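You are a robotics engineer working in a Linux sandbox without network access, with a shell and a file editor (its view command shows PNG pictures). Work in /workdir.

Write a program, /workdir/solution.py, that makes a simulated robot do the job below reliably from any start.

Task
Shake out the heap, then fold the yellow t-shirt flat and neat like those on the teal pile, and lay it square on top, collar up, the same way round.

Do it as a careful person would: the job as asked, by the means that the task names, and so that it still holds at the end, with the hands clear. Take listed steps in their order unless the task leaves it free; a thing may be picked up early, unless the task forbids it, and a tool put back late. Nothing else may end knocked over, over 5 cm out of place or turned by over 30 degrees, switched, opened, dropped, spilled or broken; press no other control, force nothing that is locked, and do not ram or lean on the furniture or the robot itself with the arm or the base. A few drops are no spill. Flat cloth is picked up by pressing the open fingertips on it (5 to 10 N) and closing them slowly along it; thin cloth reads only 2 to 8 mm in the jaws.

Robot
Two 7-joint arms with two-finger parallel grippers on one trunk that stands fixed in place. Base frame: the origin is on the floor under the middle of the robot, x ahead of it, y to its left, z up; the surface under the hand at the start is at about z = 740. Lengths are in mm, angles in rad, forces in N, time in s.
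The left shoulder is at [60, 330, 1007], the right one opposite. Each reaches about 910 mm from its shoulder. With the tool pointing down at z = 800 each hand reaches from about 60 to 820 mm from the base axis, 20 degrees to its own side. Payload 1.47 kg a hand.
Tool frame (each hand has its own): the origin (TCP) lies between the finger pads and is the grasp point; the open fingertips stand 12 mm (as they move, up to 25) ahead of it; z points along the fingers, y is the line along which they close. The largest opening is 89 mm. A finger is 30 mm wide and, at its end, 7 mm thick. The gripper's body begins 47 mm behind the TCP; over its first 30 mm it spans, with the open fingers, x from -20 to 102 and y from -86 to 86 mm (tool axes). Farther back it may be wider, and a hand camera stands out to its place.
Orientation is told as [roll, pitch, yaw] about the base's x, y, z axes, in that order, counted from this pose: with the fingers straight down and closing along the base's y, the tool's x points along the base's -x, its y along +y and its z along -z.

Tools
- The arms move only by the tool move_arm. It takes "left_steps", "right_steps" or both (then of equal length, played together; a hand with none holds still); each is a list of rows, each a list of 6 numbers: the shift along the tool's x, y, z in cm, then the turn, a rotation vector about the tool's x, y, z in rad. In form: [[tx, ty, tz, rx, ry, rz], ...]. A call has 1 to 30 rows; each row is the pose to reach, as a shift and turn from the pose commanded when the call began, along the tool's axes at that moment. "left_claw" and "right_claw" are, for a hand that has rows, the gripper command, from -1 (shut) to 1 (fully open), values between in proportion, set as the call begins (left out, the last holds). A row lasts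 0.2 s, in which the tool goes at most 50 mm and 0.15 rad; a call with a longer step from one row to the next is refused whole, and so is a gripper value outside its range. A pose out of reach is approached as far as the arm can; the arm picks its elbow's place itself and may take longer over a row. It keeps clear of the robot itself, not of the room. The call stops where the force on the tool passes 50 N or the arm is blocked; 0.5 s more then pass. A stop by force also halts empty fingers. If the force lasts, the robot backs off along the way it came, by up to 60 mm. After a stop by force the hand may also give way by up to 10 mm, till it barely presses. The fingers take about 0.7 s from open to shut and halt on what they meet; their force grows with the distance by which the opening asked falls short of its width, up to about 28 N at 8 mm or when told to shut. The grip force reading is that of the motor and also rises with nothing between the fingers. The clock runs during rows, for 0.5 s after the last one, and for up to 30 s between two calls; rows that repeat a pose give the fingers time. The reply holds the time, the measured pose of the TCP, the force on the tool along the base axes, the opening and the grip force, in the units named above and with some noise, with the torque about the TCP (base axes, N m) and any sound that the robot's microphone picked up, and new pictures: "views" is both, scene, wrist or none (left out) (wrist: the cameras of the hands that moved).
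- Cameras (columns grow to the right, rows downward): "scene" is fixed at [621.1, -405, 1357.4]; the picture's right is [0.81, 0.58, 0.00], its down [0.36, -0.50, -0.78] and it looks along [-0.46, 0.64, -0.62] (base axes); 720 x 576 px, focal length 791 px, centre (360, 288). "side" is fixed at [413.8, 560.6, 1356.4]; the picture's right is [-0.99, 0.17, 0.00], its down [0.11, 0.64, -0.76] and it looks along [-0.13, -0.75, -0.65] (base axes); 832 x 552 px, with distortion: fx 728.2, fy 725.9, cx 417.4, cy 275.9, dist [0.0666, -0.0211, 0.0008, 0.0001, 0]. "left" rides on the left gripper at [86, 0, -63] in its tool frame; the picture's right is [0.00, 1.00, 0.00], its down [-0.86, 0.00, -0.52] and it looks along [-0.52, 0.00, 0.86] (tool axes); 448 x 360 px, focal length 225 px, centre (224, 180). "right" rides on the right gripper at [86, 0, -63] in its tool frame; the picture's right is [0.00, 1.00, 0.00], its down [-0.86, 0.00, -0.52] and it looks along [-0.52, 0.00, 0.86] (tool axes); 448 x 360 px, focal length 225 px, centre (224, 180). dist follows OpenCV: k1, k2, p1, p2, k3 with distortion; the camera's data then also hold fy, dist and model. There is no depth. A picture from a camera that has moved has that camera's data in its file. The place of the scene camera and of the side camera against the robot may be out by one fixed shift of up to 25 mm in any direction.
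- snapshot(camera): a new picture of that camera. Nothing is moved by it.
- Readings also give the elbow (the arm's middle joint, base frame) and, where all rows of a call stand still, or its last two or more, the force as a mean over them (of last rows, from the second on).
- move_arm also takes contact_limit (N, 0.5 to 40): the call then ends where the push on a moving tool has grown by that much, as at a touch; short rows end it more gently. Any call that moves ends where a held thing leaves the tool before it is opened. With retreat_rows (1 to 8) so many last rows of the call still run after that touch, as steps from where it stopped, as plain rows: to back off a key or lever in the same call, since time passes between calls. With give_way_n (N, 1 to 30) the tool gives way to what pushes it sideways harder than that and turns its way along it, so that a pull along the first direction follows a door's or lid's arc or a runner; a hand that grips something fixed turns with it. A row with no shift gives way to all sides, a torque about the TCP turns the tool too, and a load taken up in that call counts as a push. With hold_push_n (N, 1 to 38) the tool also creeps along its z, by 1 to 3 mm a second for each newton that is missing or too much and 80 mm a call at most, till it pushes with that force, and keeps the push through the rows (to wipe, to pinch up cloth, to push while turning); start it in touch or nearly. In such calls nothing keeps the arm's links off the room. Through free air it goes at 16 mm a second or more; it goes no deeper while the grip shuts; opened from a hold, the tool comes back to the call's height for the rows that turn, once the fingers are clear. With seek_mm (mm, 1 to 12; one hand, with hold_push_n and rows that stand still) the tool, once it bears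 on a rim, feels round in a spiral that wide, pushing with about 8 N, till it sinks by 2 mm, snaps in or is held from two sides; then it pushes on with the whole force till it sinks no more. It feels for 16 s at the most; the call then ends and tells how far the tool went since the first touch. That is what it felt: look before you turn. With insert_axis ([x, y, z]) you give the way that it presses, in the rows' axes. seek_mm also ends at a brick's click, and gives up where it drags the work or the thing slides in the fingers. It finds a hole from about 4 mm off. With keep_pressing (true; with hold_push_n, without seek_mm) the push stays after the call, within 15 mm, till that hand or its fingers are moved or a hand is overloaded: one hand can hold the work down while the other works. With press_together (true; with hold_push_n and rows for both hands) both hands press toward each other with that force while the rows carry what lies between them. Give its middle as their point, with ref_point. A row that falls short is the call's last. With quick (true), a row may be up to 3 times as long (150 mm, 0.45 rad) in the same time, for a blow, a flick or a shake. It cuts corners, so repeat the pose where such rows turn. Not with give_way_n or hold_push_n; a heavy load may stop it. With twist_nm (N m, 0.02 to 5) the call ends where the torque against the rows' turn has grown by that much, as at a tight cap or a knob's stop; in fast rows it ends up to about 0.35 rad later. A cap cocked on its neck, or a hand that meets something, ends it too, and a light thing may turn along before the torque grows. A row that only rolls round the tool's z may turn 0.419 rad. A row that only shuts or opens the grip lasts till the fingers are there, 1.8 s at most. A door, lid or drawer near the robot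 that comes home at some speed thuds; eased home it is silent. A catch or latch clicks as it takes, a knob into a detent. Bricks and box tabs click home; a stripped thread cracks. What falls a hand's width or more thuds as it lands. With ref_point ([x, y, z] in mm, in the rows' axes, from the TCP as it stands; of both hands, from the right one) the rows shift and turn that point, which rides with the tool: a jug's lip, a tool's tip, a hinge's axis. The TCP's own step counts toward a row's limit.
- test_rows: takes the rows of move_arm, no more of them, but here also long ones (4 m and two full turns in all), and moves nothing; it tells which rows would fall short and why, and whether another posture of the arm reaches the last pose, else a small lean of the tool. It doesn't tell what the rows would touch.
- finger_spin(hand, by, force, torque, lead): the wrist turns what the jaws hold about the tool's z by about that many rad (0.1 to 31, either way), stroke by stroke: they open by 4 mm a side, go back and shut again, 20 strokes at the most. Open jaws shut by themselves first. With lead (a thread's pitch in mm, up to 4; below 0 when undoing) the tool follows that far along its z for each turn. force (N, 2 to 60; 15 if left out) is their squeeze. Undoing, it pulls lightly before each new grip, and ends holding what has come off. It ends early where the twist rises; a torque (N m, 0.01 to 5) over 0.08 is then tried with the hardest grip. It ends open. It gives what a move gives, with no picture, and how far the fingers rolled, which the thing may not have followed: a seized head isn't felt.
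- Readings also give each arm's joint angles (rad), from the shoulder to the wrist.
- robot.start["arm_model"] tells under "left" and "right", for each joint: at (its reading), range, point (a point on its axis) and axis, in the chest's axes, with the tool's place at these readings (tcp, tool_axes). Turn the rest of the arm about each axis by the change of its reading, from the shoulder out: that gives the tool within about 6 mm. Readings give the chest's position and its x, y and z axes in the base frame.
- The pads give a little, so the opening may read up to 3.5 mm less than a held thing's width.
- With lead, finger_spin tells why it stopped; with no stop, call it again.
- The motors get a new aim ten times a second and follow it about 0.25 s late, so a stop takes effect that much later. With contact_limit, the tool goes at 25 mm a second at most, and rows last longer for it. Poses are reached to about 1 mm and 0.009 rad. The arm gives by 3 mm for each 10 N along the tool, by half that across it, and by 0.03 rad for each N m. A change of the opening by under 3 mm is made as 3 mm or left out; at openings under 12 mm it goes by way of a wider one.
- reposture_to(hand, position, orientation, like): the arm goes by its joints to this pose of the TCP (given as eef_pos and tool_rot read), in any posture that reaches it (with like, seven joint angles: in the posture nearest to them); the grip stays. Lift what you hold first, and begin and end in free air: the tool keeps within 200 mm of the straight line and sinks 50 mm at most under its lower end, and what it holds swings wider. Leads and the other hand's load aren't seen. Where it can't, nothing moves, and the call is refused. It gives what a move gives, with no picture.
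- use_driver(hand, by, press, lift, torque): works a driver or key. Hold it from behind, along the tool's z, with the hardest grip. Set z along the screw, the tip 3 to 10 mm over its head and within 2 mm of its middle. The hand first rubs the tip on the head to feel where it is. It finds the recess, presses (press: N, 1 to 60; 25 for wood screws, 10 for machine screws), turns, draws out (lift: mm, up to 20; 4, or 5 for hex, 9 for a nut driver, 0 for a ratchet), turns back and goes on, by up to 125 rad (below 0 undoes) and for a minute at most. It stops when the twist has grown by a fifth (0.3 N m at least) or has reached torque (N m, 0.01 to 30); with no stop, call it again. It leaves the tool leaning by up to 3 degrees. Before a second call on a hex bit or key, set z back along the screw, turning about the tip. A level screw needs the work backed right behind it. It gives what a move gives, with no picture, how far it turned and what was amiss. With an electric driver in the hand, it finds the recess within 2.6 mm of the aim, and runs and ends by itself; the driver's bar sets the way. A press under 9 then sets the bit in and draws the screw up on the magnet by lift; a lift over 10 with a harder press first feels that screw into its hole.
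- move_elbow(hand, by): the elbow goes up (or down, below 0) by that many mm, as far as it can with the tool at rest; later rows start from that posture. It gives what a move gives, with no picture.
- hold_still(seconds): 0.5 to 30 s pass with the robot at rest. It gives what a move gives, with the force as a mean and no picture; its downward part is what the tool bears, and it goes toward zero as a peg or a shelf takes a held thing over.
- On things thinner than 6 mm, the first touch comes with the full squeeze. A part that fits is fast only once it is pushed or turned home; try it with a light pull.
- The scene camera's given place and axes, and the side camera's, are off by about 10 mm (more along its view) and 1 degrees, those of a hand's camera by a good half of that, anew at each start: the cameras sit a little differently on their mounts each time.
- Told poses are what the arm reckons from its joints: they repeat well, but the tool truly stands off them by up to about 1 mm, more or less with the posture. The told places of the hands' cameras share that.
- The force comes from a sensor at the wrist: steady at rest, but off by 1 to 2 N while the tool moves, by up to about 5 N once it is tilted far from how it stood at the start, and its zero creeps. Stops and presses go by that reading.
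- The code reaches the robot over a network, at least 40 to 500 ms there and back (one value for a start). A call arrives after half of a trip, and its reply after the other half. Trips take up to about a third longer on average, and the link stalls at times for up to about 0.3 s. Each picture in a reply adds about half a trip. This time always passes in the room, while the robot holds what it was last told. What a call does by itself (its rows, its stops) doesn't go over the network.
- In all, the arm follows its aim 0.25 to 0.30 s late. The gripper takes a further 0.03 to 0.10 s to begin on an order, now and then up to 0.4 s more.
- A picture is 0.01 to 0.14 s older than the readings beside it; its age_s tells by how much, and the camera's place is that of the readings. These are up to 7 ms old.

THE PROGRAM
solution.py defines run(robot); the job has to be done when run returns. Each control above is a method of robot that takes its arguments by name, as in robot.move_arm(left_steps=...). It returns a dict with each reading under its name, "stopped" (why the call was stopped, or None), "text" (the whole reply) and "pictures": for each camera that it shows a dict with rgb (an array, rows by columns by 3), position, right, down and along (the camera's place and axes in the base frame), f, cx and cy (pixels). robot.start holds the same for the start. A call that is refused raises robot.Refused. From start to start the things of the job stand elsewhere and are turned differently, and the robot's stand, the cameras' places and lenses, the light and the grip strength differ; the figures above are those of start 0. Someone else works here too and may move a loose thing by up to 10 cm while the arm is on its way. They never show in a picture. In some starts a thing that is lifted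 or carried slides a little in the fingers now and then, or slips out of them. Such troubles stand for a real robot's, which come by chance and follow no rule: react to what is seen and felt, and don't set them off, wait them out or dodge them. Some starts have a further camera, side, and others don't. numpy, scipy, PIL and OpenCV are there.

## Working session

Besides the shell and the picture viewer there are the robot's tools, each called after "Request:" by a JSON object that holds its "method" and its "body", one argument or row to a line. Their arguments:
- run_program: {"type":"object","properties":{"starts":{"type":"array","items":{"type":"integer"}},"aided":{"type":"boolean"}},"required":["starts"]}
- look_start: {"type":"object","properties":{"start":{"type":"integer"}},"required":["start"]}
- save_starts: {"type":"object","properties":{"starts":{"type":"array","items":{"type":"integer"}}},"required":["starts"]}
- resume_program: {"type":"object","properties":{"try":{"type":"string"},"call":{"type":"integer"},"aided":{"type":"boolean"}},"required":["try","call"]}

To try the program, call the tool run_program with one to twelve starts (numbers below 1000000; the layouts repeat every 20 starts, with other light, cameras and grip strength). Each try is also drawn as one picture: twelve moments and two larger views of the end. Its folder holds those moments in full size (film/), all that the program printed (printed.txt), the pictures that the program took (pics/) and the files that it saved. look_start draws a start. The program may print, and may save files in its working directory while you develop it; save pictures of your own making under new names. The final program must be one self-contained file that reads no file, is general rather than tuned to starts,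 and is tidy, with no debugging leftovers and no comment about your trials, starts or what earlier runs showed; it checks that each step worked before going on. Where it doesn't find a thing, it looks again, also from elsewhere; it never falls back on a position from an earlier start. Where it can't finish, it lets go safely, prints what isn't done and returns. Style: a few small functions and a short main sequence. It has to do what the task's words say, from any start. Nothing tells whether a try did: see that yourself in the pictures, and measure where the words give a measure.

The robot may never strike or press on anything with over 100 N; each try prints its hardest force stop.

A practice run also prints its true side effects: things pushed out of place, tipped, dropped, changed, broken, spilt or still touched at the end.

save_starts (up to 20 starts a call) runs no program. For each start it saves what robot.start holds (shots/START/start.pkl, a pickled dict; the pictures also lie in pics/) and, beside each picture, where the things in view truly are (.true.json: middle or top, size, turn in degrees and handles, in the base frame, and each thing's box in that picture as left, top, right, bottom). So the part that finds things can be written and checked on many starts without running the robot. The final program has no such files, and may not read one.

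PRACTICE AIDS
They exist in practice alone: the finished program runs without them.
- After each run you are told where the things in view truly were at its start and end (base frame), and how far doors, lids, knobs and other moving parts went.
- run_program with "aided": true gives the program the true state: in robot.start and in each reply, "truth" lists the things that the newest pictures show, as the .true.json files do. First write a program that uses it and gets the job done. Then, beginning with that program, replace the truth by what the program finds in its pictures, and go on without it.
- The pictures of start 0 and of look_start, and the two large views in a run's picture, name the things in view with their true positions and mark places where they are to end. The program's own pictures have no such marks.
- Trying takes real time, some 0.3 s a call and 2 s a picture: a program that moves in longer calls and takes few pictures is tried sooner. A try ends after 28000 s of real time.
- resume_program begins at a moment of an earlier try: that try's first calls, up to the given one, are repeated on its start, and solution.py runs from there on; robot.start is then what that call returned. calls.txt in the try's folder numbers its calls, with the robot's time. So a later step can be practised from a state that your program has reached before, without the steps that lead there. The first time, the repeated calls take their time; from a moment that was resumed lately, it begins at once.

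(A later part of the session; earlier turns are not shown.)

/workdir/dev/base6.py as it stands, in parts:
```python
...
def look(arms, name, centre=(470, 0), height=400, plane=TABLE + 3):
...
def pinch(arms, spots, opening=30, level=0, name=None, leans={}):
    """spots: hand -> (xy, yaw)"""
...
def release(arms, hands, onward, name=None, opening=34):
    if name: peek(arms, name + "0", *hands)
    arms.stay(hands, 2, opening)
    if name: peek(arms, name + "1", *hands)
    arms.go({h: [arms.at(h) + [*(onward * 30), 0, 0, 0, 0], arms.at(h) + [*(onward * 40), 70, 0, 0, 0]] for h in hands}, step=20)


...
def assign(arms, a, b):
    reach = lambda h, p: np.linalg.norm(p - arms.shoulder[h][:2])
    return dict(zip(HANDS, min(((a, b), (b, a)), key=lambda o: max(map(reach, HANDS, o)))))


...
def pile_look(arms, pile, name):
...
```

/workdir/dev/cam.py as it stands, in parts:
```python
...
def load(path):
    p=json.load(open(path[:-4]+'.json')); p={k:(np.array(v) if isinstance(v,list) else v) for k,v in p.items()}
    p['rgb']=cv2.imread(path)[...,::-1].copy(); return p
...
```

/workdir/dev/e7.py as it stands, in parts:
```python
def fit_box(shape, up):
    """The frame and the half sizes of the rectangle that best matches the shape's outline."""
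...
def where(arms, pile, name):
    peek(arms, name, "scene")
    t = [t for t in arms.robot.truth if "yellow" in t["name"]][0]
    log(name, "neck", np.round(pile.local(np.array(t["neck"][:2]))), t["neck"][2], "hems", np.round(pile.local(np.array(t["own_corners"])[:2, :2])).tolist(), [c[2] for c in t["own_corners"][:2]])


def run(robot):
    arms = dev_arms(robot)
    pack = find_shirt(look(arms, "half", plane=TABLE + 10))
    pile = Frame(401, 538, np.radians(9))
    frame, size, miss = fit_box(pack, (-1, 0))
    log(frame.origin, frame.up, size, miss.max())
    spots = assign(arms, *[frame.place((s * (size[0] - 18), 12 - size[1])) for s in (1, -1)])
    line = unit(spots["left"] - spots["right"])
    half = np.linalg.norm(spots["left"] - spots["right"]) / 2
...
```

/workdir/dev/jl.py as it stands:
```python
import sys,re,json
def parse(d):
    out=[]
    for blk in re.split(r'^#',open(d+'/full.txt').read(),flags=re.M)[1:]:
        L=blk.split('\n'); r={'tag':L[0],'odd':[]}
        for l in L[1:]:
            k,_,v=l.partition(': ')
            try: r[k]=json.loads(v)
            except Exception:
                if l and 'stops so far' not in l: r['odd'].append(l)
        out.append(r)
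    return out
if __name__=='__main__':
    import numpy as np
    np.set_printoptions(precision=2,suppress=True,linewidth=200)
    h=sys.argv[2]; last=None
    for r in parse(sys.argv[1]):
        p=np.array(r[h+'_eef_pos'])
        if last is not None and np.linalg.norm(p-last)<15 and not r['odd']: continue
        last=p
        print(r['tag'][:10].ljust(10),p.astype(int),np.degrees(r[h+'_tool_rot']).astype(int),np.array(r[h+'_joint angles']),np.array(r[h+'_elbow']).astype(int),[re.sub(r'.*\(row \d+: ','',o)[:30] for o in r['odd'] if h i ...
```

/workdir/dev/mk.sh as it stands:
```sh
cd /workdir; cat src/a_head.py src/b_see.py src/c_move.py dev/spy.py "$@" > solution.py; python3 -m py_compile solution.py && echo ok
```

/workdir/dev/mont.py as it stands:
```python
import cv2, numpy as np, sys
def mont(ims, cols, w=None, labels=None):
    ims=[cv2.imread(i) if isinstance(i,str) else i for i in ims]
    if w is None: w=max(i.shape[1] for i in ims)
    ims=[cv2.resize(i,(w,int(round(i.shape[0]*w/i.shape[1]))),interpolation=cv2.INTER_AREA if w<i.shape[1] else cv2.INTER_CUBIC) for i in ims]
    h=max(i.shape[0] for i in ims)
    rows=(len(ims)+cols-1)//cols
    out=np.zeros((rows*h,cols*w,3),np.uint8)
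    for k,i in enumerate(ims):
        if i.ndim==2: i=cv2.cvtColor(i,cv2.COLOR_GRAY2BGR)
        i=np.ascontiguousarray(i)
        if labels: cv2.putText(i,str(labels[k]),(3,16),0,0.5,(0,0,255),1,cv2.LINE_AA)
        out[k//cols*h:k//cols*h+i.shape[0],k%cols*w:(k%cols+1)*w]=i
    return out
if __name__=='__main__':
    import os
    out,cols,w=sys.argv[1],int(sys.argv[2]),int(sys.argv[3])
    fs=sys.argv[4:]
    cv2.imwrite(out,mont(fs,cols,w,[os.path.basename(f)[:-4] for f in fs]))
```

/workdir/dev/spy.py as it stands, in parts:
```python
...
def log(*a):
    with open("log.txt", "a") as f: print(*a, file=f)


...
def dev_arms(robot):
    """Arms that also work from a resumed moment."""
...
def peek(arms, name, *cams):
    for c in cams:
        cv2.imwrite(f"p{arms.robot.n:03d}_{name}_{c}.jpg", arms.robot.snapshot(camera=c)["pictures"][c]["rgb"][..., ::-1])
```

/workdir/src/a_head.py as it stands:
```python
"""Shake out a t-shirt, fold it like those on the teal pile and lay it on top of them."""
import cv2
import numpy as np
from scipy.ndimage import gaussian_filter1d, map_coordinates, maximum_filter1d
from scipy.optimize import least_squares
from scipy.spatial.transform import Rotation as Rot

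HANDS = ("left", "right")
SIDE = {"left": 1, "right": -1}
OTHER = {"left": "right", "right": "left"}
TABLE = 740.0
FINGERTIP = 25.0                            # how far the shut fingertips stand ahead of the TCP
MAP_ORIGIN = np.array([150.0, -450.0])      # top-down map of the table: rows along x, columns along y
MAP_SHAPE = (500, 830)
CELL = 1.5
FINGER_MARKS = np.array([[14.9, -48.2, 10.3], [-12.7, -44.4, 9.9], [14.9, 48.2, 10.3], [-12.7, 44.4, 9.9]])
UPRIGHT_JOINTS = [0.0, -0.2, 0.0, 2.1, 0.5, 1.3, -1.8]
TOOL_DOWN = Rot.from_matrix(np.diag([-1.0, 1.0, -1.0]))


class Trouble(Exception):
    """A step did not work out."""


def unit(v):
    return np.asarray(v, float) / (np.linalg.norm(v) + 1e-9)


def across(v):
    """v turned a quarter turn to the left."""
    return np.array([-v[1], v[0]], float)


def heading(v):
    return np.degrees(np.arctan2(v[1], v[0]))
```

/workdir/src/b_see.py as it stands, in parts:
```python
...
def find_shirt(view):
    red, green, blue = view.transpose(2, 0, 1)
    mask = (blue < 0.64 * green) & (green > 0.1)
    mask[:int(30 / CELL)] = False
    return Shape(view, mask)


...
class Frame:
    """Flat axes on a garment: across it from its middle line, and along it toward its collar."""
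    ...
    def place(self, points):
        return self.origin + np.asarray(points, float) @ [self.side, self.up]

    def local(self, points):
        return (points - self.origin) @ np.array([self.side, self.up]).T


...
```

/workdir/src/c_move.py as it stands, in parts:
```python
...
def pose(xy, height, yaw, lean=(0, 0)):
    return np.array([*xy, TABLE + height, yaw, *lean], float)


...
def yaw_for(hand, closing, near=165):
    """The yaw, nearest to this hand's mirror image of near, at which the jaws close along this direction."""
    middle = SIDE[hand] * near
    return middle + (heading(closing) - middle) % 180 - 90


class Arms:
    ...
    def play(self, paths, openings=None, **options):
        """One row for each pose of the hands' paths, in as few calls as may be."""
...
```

View /workdir/view/a.jpg

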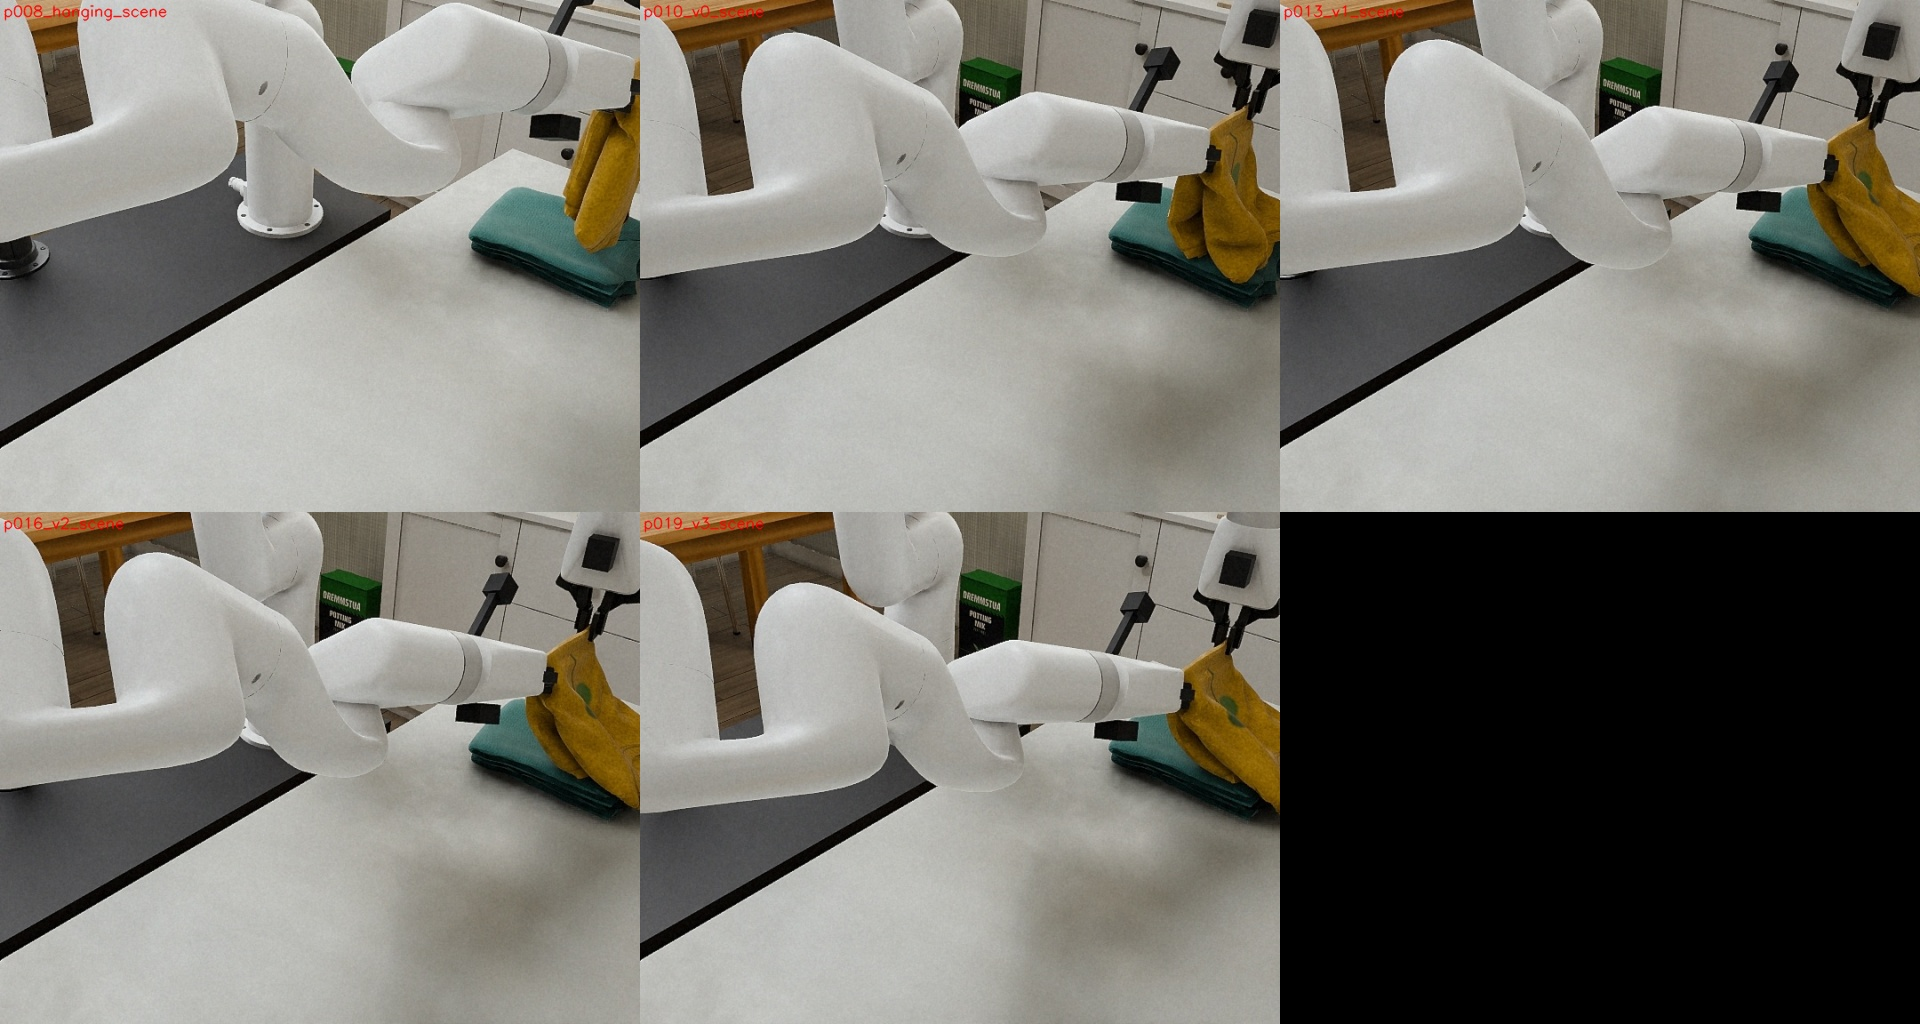

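```bash
cd /workdir; ls shots/0 shots/0/pics; python3 - <<'E'
import json,pickle,numpy as np,glob
exec(''.join(open('/workdir/src/'+f).read() for f in ('a_head.py','b_see.py')))
for n in range(20):
    st=pickle.load(open(f'shots/{n}/start.pkl','rb'))
    sh=np.add(st["chest position"], st["arm_model"]["right"]["point"][0])
    T=[]
    for f in glob.glob(f'shots/{n}/**/*.true.json',recursive=True):
        j=json.load(open(f)); j=j if isinstance(j,list) else j.get('things',j)
        T+=[t for t in j if 'teal' in t['name'] and t['centre'][2]>760]
    if not T: print(n,'none'); continue
    t=T[0]; F=Frame(*t['centre'][:2],np.radians(t['yaw']+90))
    out=[]
    for lim in (885,900,915):
        far=114
        while np.linalg.norm(F.place((-85,far))-sh[:2])>lim and far>-200: far-=2
        out.append(far)
    e=np.r_[F.place((-85,-105)),795]
    print(n,np.round(sh),t['centre'],t['yaw']+90,'far',out,'end3d',round(np.linalg.norm(e-sh)))
E
```

```text
shots/0:
pics
start.pkl

shots/0/pics:
000_left.json
000_left.png
000_left.true.json
000_right.json
000_right.png
000_right.true.json
000_scene.json
000_scene.png
000_scene.true.json
000_side.json
000_side.png
000_side.true.json
0 [  60. -330. 1007.] [425.0, 508.0, 771.0] -10.0 far [114, 114, 114] end3d 838
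1 [  60. -330. 1007.] [416.0, 542.0, 771.0] -6.0 far [70, 108, 114] end3d 861
2 [  60. -330. 1007.] [380.0, 544.0, 771.0] -15.0 far [114, 114, 114] end3d 869
3 none
4 none
5 [  60. -330. 1007.] [380.0, 536.0, 771.0] -8.0 far [114, 114, 114] end3d 849
6 [  60. -330. 1007.] [432.0, 484.0, 771.0] 18.0 far [66, 86, 106] end3d 791
7 [  60. -330. 1007.] [401.0, 538.0, 771.0] 9.0 far [42, 68, 92] end3d 835
8 [  60. -330. 1007.] [437.0, 517.0, 771.0] 20.0 far [22, 42, 62] end3d 821
9 none
10 [  60. -330. 1007.] [427.0, 480.0, 771.0] -18.0 far [114, 114, 114] end3d 826
11 [  60. -330. 1007.] [438.0, 480.0, 771.0] 3.0 far [114, 114, 114] end3d 800
12 [  60. -330. 1007.] [423.0, 522.0, 771.0] -1.0 far [82, 112, 114] end3d 838
13 [  60. -330. 1007.] [430.0, 481.0, 771.0] 20.0 far [68, 86, 104] end3d 786
14 none
15 none
16 [  60. -330. 1007.] [420.0, 537.0, 771.0] 3.0 far [44, 72, 100] end3d 846
17 [  60. -330. 1007.] [422.0, 544.0, 771.0] -15.0 far [112, 114, 114] end3d 879
18 [  60. -330. 1007.] [431.0, 557.0, 771.0] -7.0 far [16, 60, 100] end3d 881
19 [  60. -330. 1007.] [436.0, 479.0, 771.0] 20.0 far [64, 84, 102] end3d 787
```

```bash
cd /workdir; python3 - <<'E'
s=open('dev/e7.py').read()
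head=s[:s.index('def run(')]
open('dev/e8.py','w').write(head+'''
def transfer(arms, frame, size, pile, level, LEAN, name):
    spots = assign(arms, *[frame.place((s * (size[0] - 18), 12 - size[1])) for s in (1, -1)])
    line = unit(spots["left"] - spots["right"])
    half = np.linalg.norm(spots["left"] - spots["right"]) / 2
    near = {"left": 270, "right": 90}
    pinch(arms, {h: (p, yaw_for(h, frame.up, near[h])) for h, p in spots.items()}, opening=44, level=level, leans={"right": LEAN * line})

    def both(centre, z, line):
        return {h: pose(centre + SIDE[h] * half * line, z, yaw_for(h, across(line), near[h]), line * LEAN * (h == "right")) for h in HANDS}
    def go(*ws, **kw): arms.go({h: [w[h] for w in ws] for h in HANDS}, **kw)
    mid = (spots["left"] + spots["right"]) / 2
    hang = 2 * size[1] - 5
    go(both(mid + frame.up * 30, level + 50, line), both(mid + frame.up * 110, level + hang - 40, line), both(mid + frame.up * 110, hang + 70, line), step=30)
    far = 60
    while np.linalg.norm(pile.place((-half, far)) - arms.shoulder["right"][:2]) > 890: far -= 2
    log("far", far, "hang", hang)
    def at(s, z): return both(pile.place((0, s)), 42 + z, pile.side)
    go(at(far - 40, hang + 28), at(far, hang + 25), step=30)
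    leans = {h: arms.at(h)[4:] for h in HANDS}
    log("leans", leans)
    peek(arms, name + "hang", "scene", "side", "left", "right")
    way = [(-90, 25), (-180, 25), (-90, 25), (0, 25), (-20, -40), (-60, -100)]
    arms.play({h: [np.r_[at(far + s, hang + z)[h][:4], leans[h]] for s, z in way] for h in HANDS}, quick=True)
    where(arms, pile, name + "swung")
    go(at(-size[1] + 45, 40), at(-size[1] + 4, 12), step=20)
    where(arms, pile, name + "laid")
    release(arms, HANDS, -pile.up, name + "rel", 44)


def run(robot):
    arms = dev_arms(robot)
    pack = find_shirt(look(arms, "half", plane=TABLE + 10))
    pile = Frame(401, 538, np.radians(9))
    frame, size, miss = fit_box(pack, (-1, 0))
    transfer(arms, frame, size, pile, 12, 45, "a")
    pack = find_shirt(pile_look(arms, pile, "end"))
    frame, size, miss = fit_box(pack, pile.up)
    log("on pile", pile.local(frame.origin), heading(frame.up), size, miss.max(), miss.min())
    transfer(arms, frame, size, pile, 54, 55, "b")
    pack = find_shirt(pile_look(arms, pile, "end2"))
    frame, size, miss = fit_box(pack, pile.up)
    log("on pile", pile.local(frame.origin), heading(frame.up), size, miss.max(), miss.min())
''')
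E
sh dev/mk.sh dev/base6.py dev/e8.py
```

```text
ok
```

Request:
{"method": "resume_program", "body": {
  "try": "011_start7",
  "call": 97,
  "aided": true
}}

```text
start 7: the program ran to its end; ended at 304 s after 47 calls; force stops 0; side effects: none; picture: runs/013_start7/film.png
truly, at the start (base frame, mm): yellow t-shirt middle [423.0, 59.0, 772.0], its own corners (two of the hem, then the upper outer ends) [[344.0, 55.0, 741.0], [416.0, 64.0, 741.0], [472.0, -39.0, 741.0], [368.0, 136.0, 741.0]], the middle of its top edge [507.0, 37.0, 745.0], 20% lying open; folded teal t-shirt middle [401.0, 538.0, 771.0], turned -81.0 degrees; folded teal t-shirt middle [412.0, 549.0, 750.0], turned -84.0 degrees
truly, at the end (base frame, mm): yellow t-shirt middle [330.0, 523.0, 793.0], its own corners (two of the hem, then the upper outer ends) [[340.0, 642.0, 786.0], [413.0, 469.0, 788.0], [381.0, 515.0, 783.0], [366.0, 545.0, 784.0]], the middle of its top edge [409.0, 530.0, 783.0], 27% lying open; folded teal t-shirt middle [397.0, 543.0, 771.0], turned -81.0 degrees; folded teal t-shirt middle [408.0, 552.0, 750.0], turned -84.0 degrees
```

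```bash
cd /workdir; cut -c1-250 runs/013_start7/log.txt; python3 dev/mont.py view/b.jpg 4 480 runs/013_start7/p*_a*.jpg; python3 dev/kv.py 013 'end,end2' 2 700
```

```text
#1 look t=227.4 wall=1 l:[ 470  240 1043] w88.8 F[0 0 0] r:[ 470 -241 1043] w88.8 F[-1  0  0]
#3 keep half own [[253, 75, 752], [260, -13, 744], [365, 52, 755], [369, 6, 760]] neck [255.0, 4.0, 742.0] open 0.29 top 784.0
#4 transfer/pinch t=234.3 wall=13 l:[437 104 786] w44.4 F[ 0 -1  0] r:[443 -77 778] w43.9 F[-1  0  0]
#5 transfer/pinch t=235.9 wall=30 l:[437 104 772] w44.4 F[0 0 6] r:[444 -72 770] w44.4 F[-1 -1  6]
#6 transfer/pinch t=242.2 wall=110 l:[438 103 773] w7.9 F[-1  0  7] r:[443 -70 771] w6.5 F[-3 -1 11]
#7 transfer t=245.3 wall=139 l:[ 327  100 1025] w7.9 F[-1 -1 -1] r:[ 335  -80 1017] w6.0 F[-1  1 -1]
far 46 hang 193.99426185705295
#8 transfer t=250.4 wall=177 l:[ 432  625 1027] w7.9 F[ 0 -3  0] r:[ 458  440 1003] w6.0 F[-2  2 -2]
leans {'left': array([0.18163779, 0.31875115]), 'right': array([12.08523402, 81.66050718])}
#13 transfer t=253.9 wall=215 l:[374 615 902] w7.9 F[ 0 -2  0] r:[396 431 883] w6.0 F[-2  2 -1]
aswung neck [-10. 127.] 750.0 hems [[105.0, 87.0], [-63.0, 74.0]] [779.0, 786.0]
#15 transfer t=256.8 wall=247 l:[294 604 819] w7.9 F[ 1 -1  2] r:[324 426 813] w6.0 F[1 1 3]
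alaid neck [-19.  95.] 783.0 hems [[109.0, 62.0], [-72.0, 52.0]] [788.0, 789.0]
#19 transfer/release t=260.0 wall=286 l:[294 605 818] w43.9 F[-1  0  0] r:[324 426 815] w43.7 F[-1  1  0]
#22 transfer/release t=262.5 wall=308 l:[253 598 889] w43.9 F[0 0 0] r:[283 419 879] w43.9 F[-1  0  0]
#23 pile_look t=268.2 wall=313 l:[ 403  661 1020] w88.8 F[0 0 0] r:[ 402 -199 1016] w43.9 F[0 0 0]
#24 keep end own [[445, 655, 786], [465, 475, 789], [417, 546, 797], [426, 544, 786]] neck [497.0, 533.0, 783.0] open 0.32 top 813.0
on pile [ -5.7146253  -14.97658913] 6.279563800186855 [105.94494637 110.17418005] 9.918979108994634 -16.83134406795972
#26 transfer/pinch t=275.3 wall=326 l:[278 607 828] w43.7 F[-1  0  0] r:[302 411 812] w43.9 F[-1  0  0]
#27 transfer/pinch t=276.8 wall=340 l:[279 609 813] w43.7 F[-1  1  4] r:[302 419 800] w44.4 F[ 0 -4  3]
#28 transfer/pinch t=279.6 wall=381 l:[280 609 814] w6.0 F[0 2 8] r:[301 425 797] w4.1 F[-2 -3  3]
#29 transfer t=282.5 wall=451 l:[ 389  618 1046] w6.0 F[ 0 -1  0] r:[ 409  424 1036] w4.1 F[-1  0 -1]
far 54 hang 215.3483600924887
#30 transfer t=285.3 wall=494 l:[ 442  632 1048] w6.0 F[ 0 -4  0] r:[ 467  439 1008] w4.1 F[-2  4 -1]
leans {'left': array([-0.02080506, -0.23531853]), 'right': array([ 24.93153858, 121.22640515])}
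#35 transfer t=287.3 wall=523 l:[ 356  616 1047] w6.0 F[ 5 -8  0] r:[ 463  442 1008] w4.1 F[-7  8 -2] 
      !right hand out of reach, approached as far as the arm can: row 1 (row 1: joint 5, 7 at its end (1 is at the shoulder); short by 95.0 mm and 0.017 rad)
bswung neck [-15.  38.] 835.0 hems [[89.0, -6.0], [-63.0, 39.0]] [840.0, 845.0]
#37 transfer t=291.3 wall=607 l:[277 614 821] w6.0 F[ 1 -1  4] r:[316 414 809] w3.1 F[-1  2  0]
blaid neck [-10.   6.] 783.0 hems [[103.0, -35.0], [-70.0, 2.0]] [781.0, 787.0]
#41 transfer/release t=294.6 wall=650 l:[277 614 822] w43.9 F[0 0 1] r:[315 414 809] w43.2 F[-1  0  0]
#44 transfer/release t=297.9 wall=670 l:[237 607 890] w43.9 F[-1 -1  0] r:[276 407 880] w43.2 F[-1  0  0]
#45 pile_look t=303.6 wall=675 l:[ 401  661 1022] w88.3 F[0 0 0] r:[ 399 -200 1017] w43.2 F[0 0 0]
#46 keep end2 own [[340, 642, 786], [413, 469, 788], [381, 515, 783], [366, 545, 784]] neck [409.0, 530.0, 783.0] open 0.27 top 840.0
on pile [-14.99206615 -56.63884476] 18.609168870975285 [110.35305317  76.20124303] 24.678341342436426 -41.18982443434296
```

View /workdir/view/a.jpg

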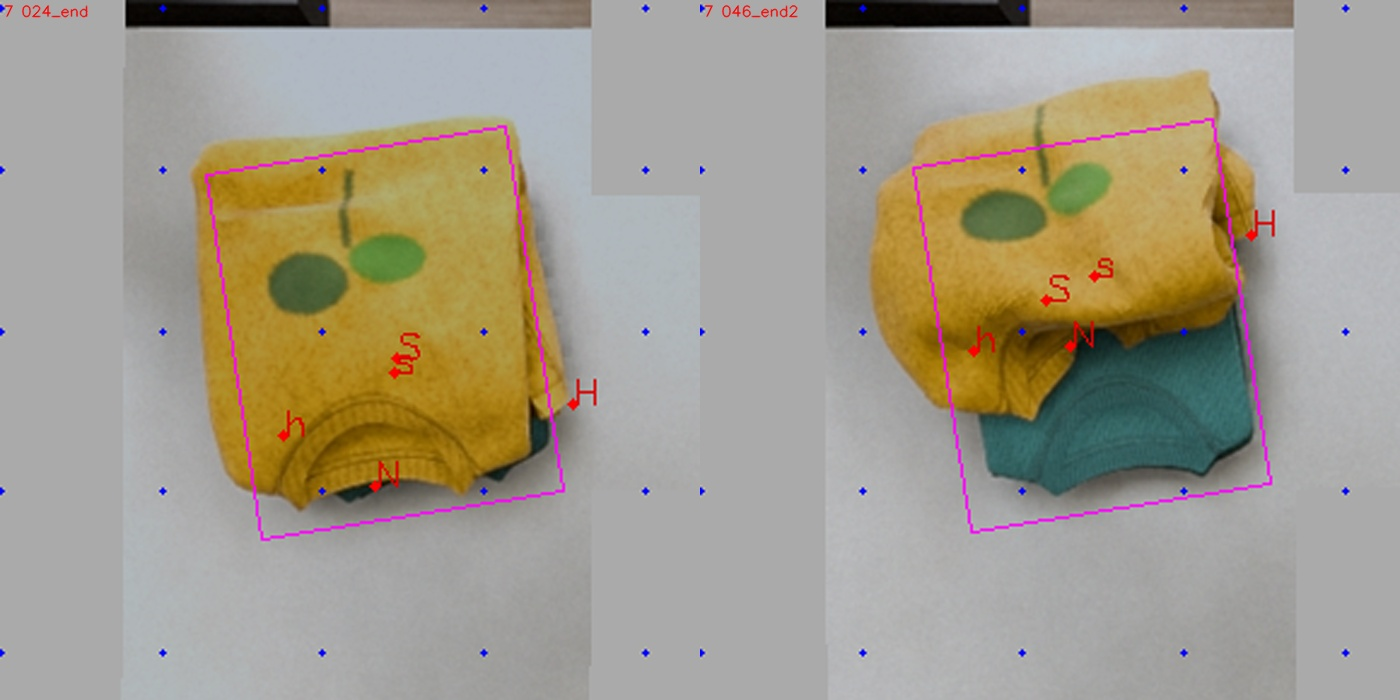

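View /workdir/view/b.jpg

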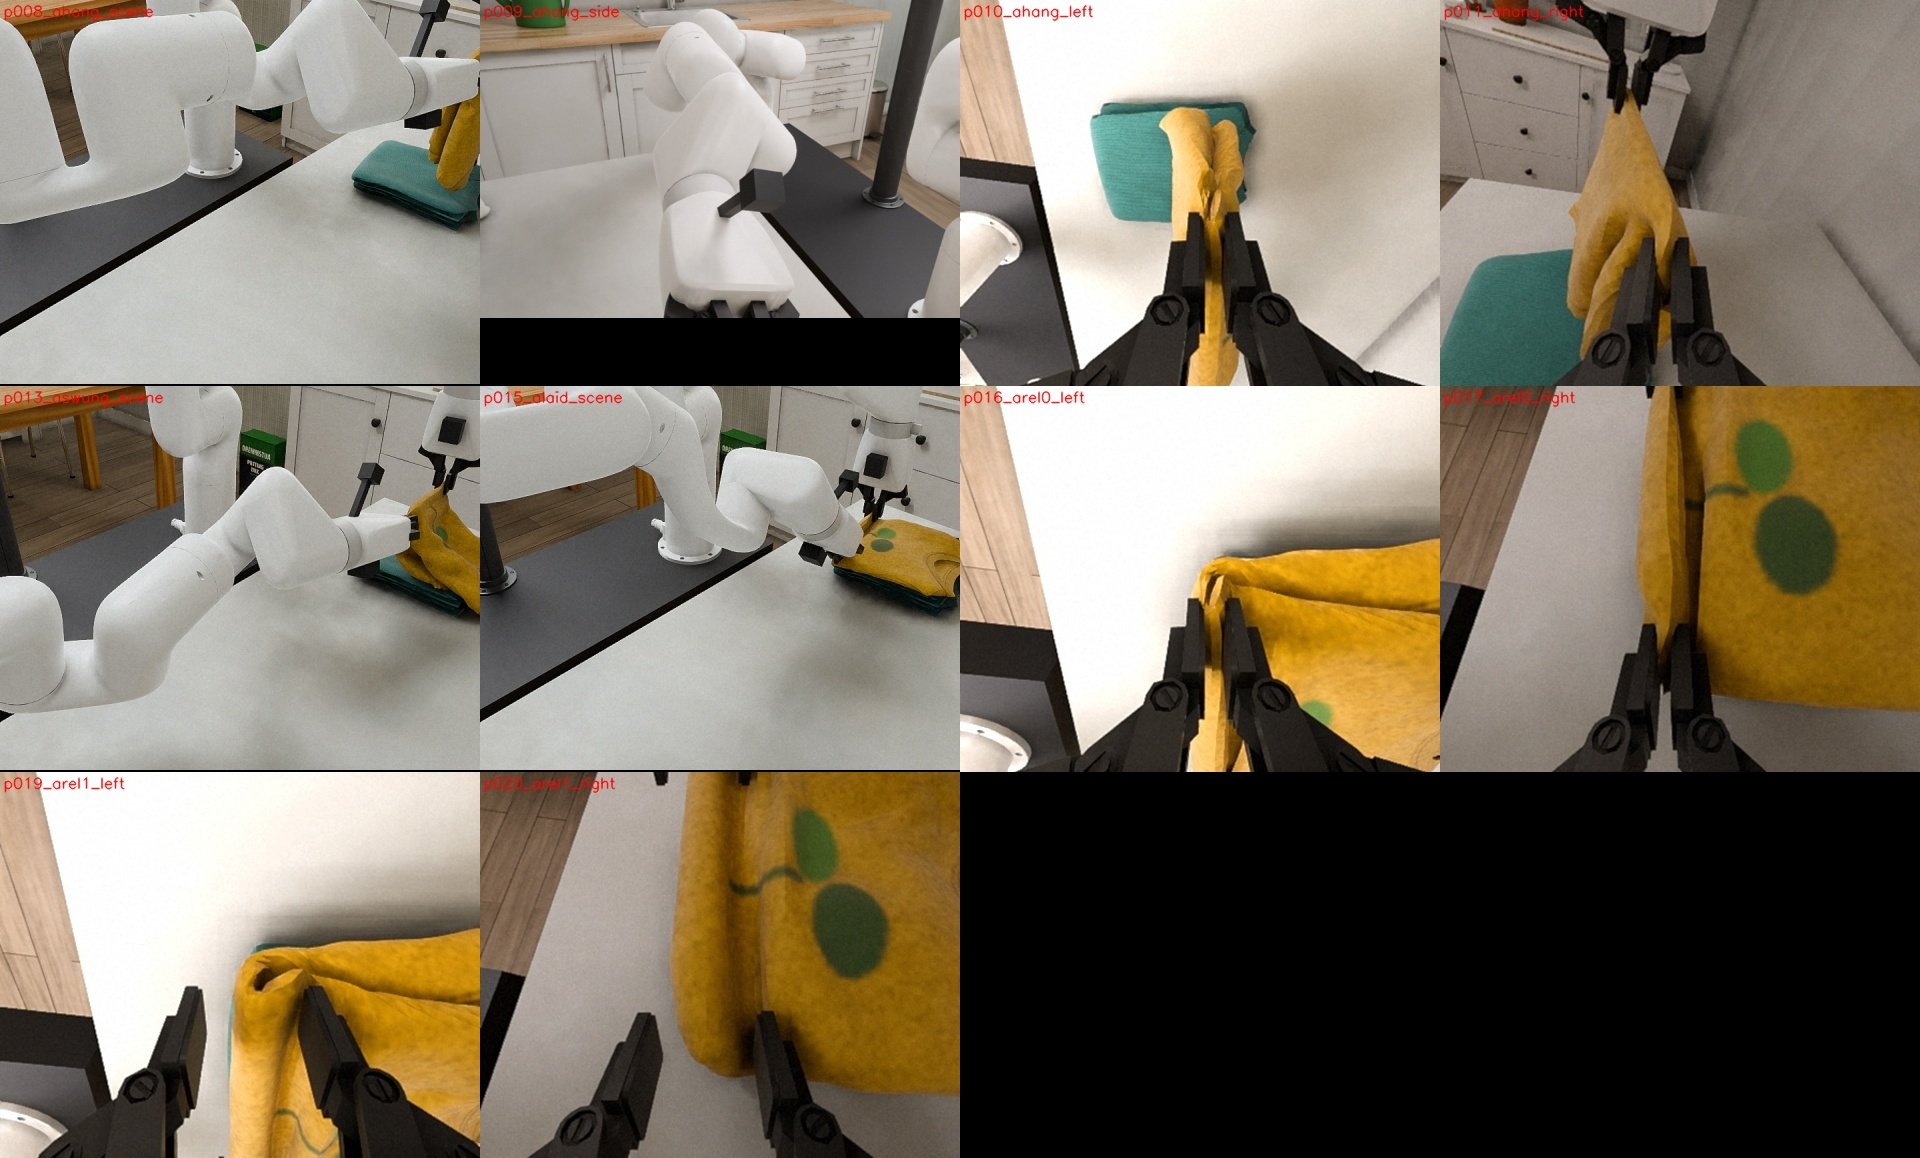

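```bash
cd /workdir; cat dev/t_hem.py; ls runs/ | head -60 | tr '\n' ' '; ls runs/004_start7; python3 dev/jl.py runs/013_start7 right | head -30; python3 - <<'E'
import pickle
st=pickle.load(open('/workdir/shots/0/start.pkl','rb'))
print(st['arm_model']['right']['range'])
E
```

```text
import sys,glob,pickle,os,time; sys.path.insert(0,'/workdir/dev')
exec(open('/workdir/src/a_head.py').read()+open('/workdir/src/b_see.py').read())
from mont import mont
def px(p): return tuple(int(v) for v in ((np.array(p[:2])-MAP_ORIGIN)/CELL)[::-1])
def draw(sh,truth=None,hem=None):
    im=np.ascontiguousarray((sh.view[...,::-1]*170).clip(0,255).astype(np.uint8))
    st=sh.stitching()
    for p,s in zip(sh.outline,st): cv2.circle(im,px(p),1 if s else 0,(255,0,0) if s else (0,0,0),-1)
    for i in sh.corners(): cv2.circle(im,px(sh.outline[i]),4,(0,160,0),1)
    if hem is not None:
        for p in hem: cv2.circle(im,px(p),9,(255,0,255),2)
    for t in truth or []:
        if 'yellow' in t['name']:
            for n,q in zip('HhSsN',t['own_corners']+[t['neck']]): cv2.putText(im,n,px(q),0,.6,(0,0,220),2)
    return im
if __name__=='__main__':
    ims=[];lab=[]
    for i in range(12):
        s=pickle.load(open(f'/workdir/shots/{i}/start.pkl','rb'))
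        e=mount_error(s['pictures']['right'],np.array(s['right_eef_pos']),Rot.from_euler('xyz',s['right_tool_rot'])*TOOL_DOWN)
        for f in sorted(glob.glob(f'/workdir/runs/004_start{i}/s*_right.pkl')):
            if 'trail' in f or 'heap' in f: continue
            p=pickle.load(open(f,'rb')); q=corrected(p,e); q['finger_row']=400
            t=time.process_time(); sh=find_shirt(top_view([q],743)); hem=find_hem(sh); t=time.process_time()-t
            ims.append(draw(sh,p['truth'],hem)[:360,80:530]); lab.append(f'{i} {os.path.basename(f)[5:-10]} {t:.2f}')
    cv2.imwrite('/workdir/view/a.jpg',mont(ims,6,330,lab))
002_start0 003_start0 003_start3 003_start5 003_start8 004_start0 004_start1 004_start10 004_start11 004_start2 004_start3 004_start4 004_start5 004_start6 004_start7 004_start8 004_start9 005_start0 006_start3 007_start7 008_start7 009_start7 010_start7 011_start7 012_start7 013_start7 calls.txt
film
film.png
full.txt
log.txt
pics
printed.txt
s002_heap_right.pkl
s009_trail_left.pkl
s018_trail_right.pkl
s025_hang_scene.pkl
s029_diag_right.pkl
s036_hang_scene.pkl
s040_sleeves_right.pkl
s047_hang_scene.pkl
s051_hems_right.pkl
solution.py
1 look     [ 469 -241 1042] [  0  30 -90] [-0.01 -0.22 -0.05  2.13  0.55  1.31 -1.8 ] [  47 -333 1303] []
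4 pinch    [443 -76 777] [  0  44 -87] [ 0.19  0.33  0.15  2.37  1.35  0.72 -2.47] [ 198 -294 1267] []
7 transfer [ 335  -79 1017] [  0  44 -88] [ 0.19 -0.6   0.15  2.61  0.97  1.1  -1.74] [ -62 -345 1278] []
8 transfer [ 458  440 1002] [ 66  71 -31] [ 0.63  1.26  1.2   0.92  1.16 -0.06 -2.55] [ 260 -122 1077] []
13 transfe [396 431 883] [ 66  70 -30] [ 0.5   1.82  1.76  1.28  0.34 -0.4  -2.51] [ 286 -147  944] []
15 transfe [323 425 812] [  0  45 -80] [ 1.09  1.03  0.18  1.19  0.82  0.35 -1.3 ] [ 179  -79 1112] []
22 release [283 419 879] [  0  45 -81] [ 1.15  0.83  0.15  1.36  0.79  0.34 -1.19] [ 156  -98 1166] []
23 pile_lo [ 402 -199 1015] [  0   0 -89] [ 0.73 -0.4  -0.32  2.27 -0.12  1.25 -1.1 ] [  19 -387 1296] []
26 pinch   [301 410 812] [  0  54 -83] [ 1.06  0.96  0.29  1.33  1.45  0.22 -1.91] [ 180  -87 1132] []
28 pinch   [300 424 797] [  0  54 -84] [ 1.09  1.04  0.27  1.24  1.41  0.21 -1.86] [ 177  -77 1112] []
29 transfe [ 409  423 1035] [  5  60 -80] [ 1.06  0.82  0.02  1.06  1.07  0.55 -1.36] [ 181 -112 1169] []
30 transfe [ 467  438 1008] [152  50  44] [ 1.15  1.3  -0.31  0.84  3.06  1.21 -3.06] [ 194  -67 1038] []
35 transfe [ 463  441 1007] [151  50  44] [ 1.15  1.3  -0.31  0.83  3.06  1.2  -3.06] [ 194  -66 1036] ['joint 5, 7 at its end (1 is at']
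37 transfe [315 414 809] [  0  55 -81] [ 1.45  1.02 -0.41  1.29  1.85  0.63 -1.88] [ 114  -60 1119] []
44 release [275 407 879] [  0  55 -81] [ 1.53  0.81 -0.41  1.45  1.75  0.56 -1.8 ] [  90  -85 1173] []
45 pile_lo [ 399 -199 1016] [  0   0 -90] [ 1.25 -0.55 -0.72  2.27 -0.36  1.32 -0.87] [  55 -452 1278] []
[[-3.05433, 3.05433], [-2.02458, 2.05949], [-3.05433, 3.05433], [-0.05236, 3.15905], [-3.05433, 3.05433], [-1.65806, 3.10669], [-3.05433, 3.05433]]
```

```bash
cd /workdir; python3 dev/t_hem.py
```

```text
(no output)
```

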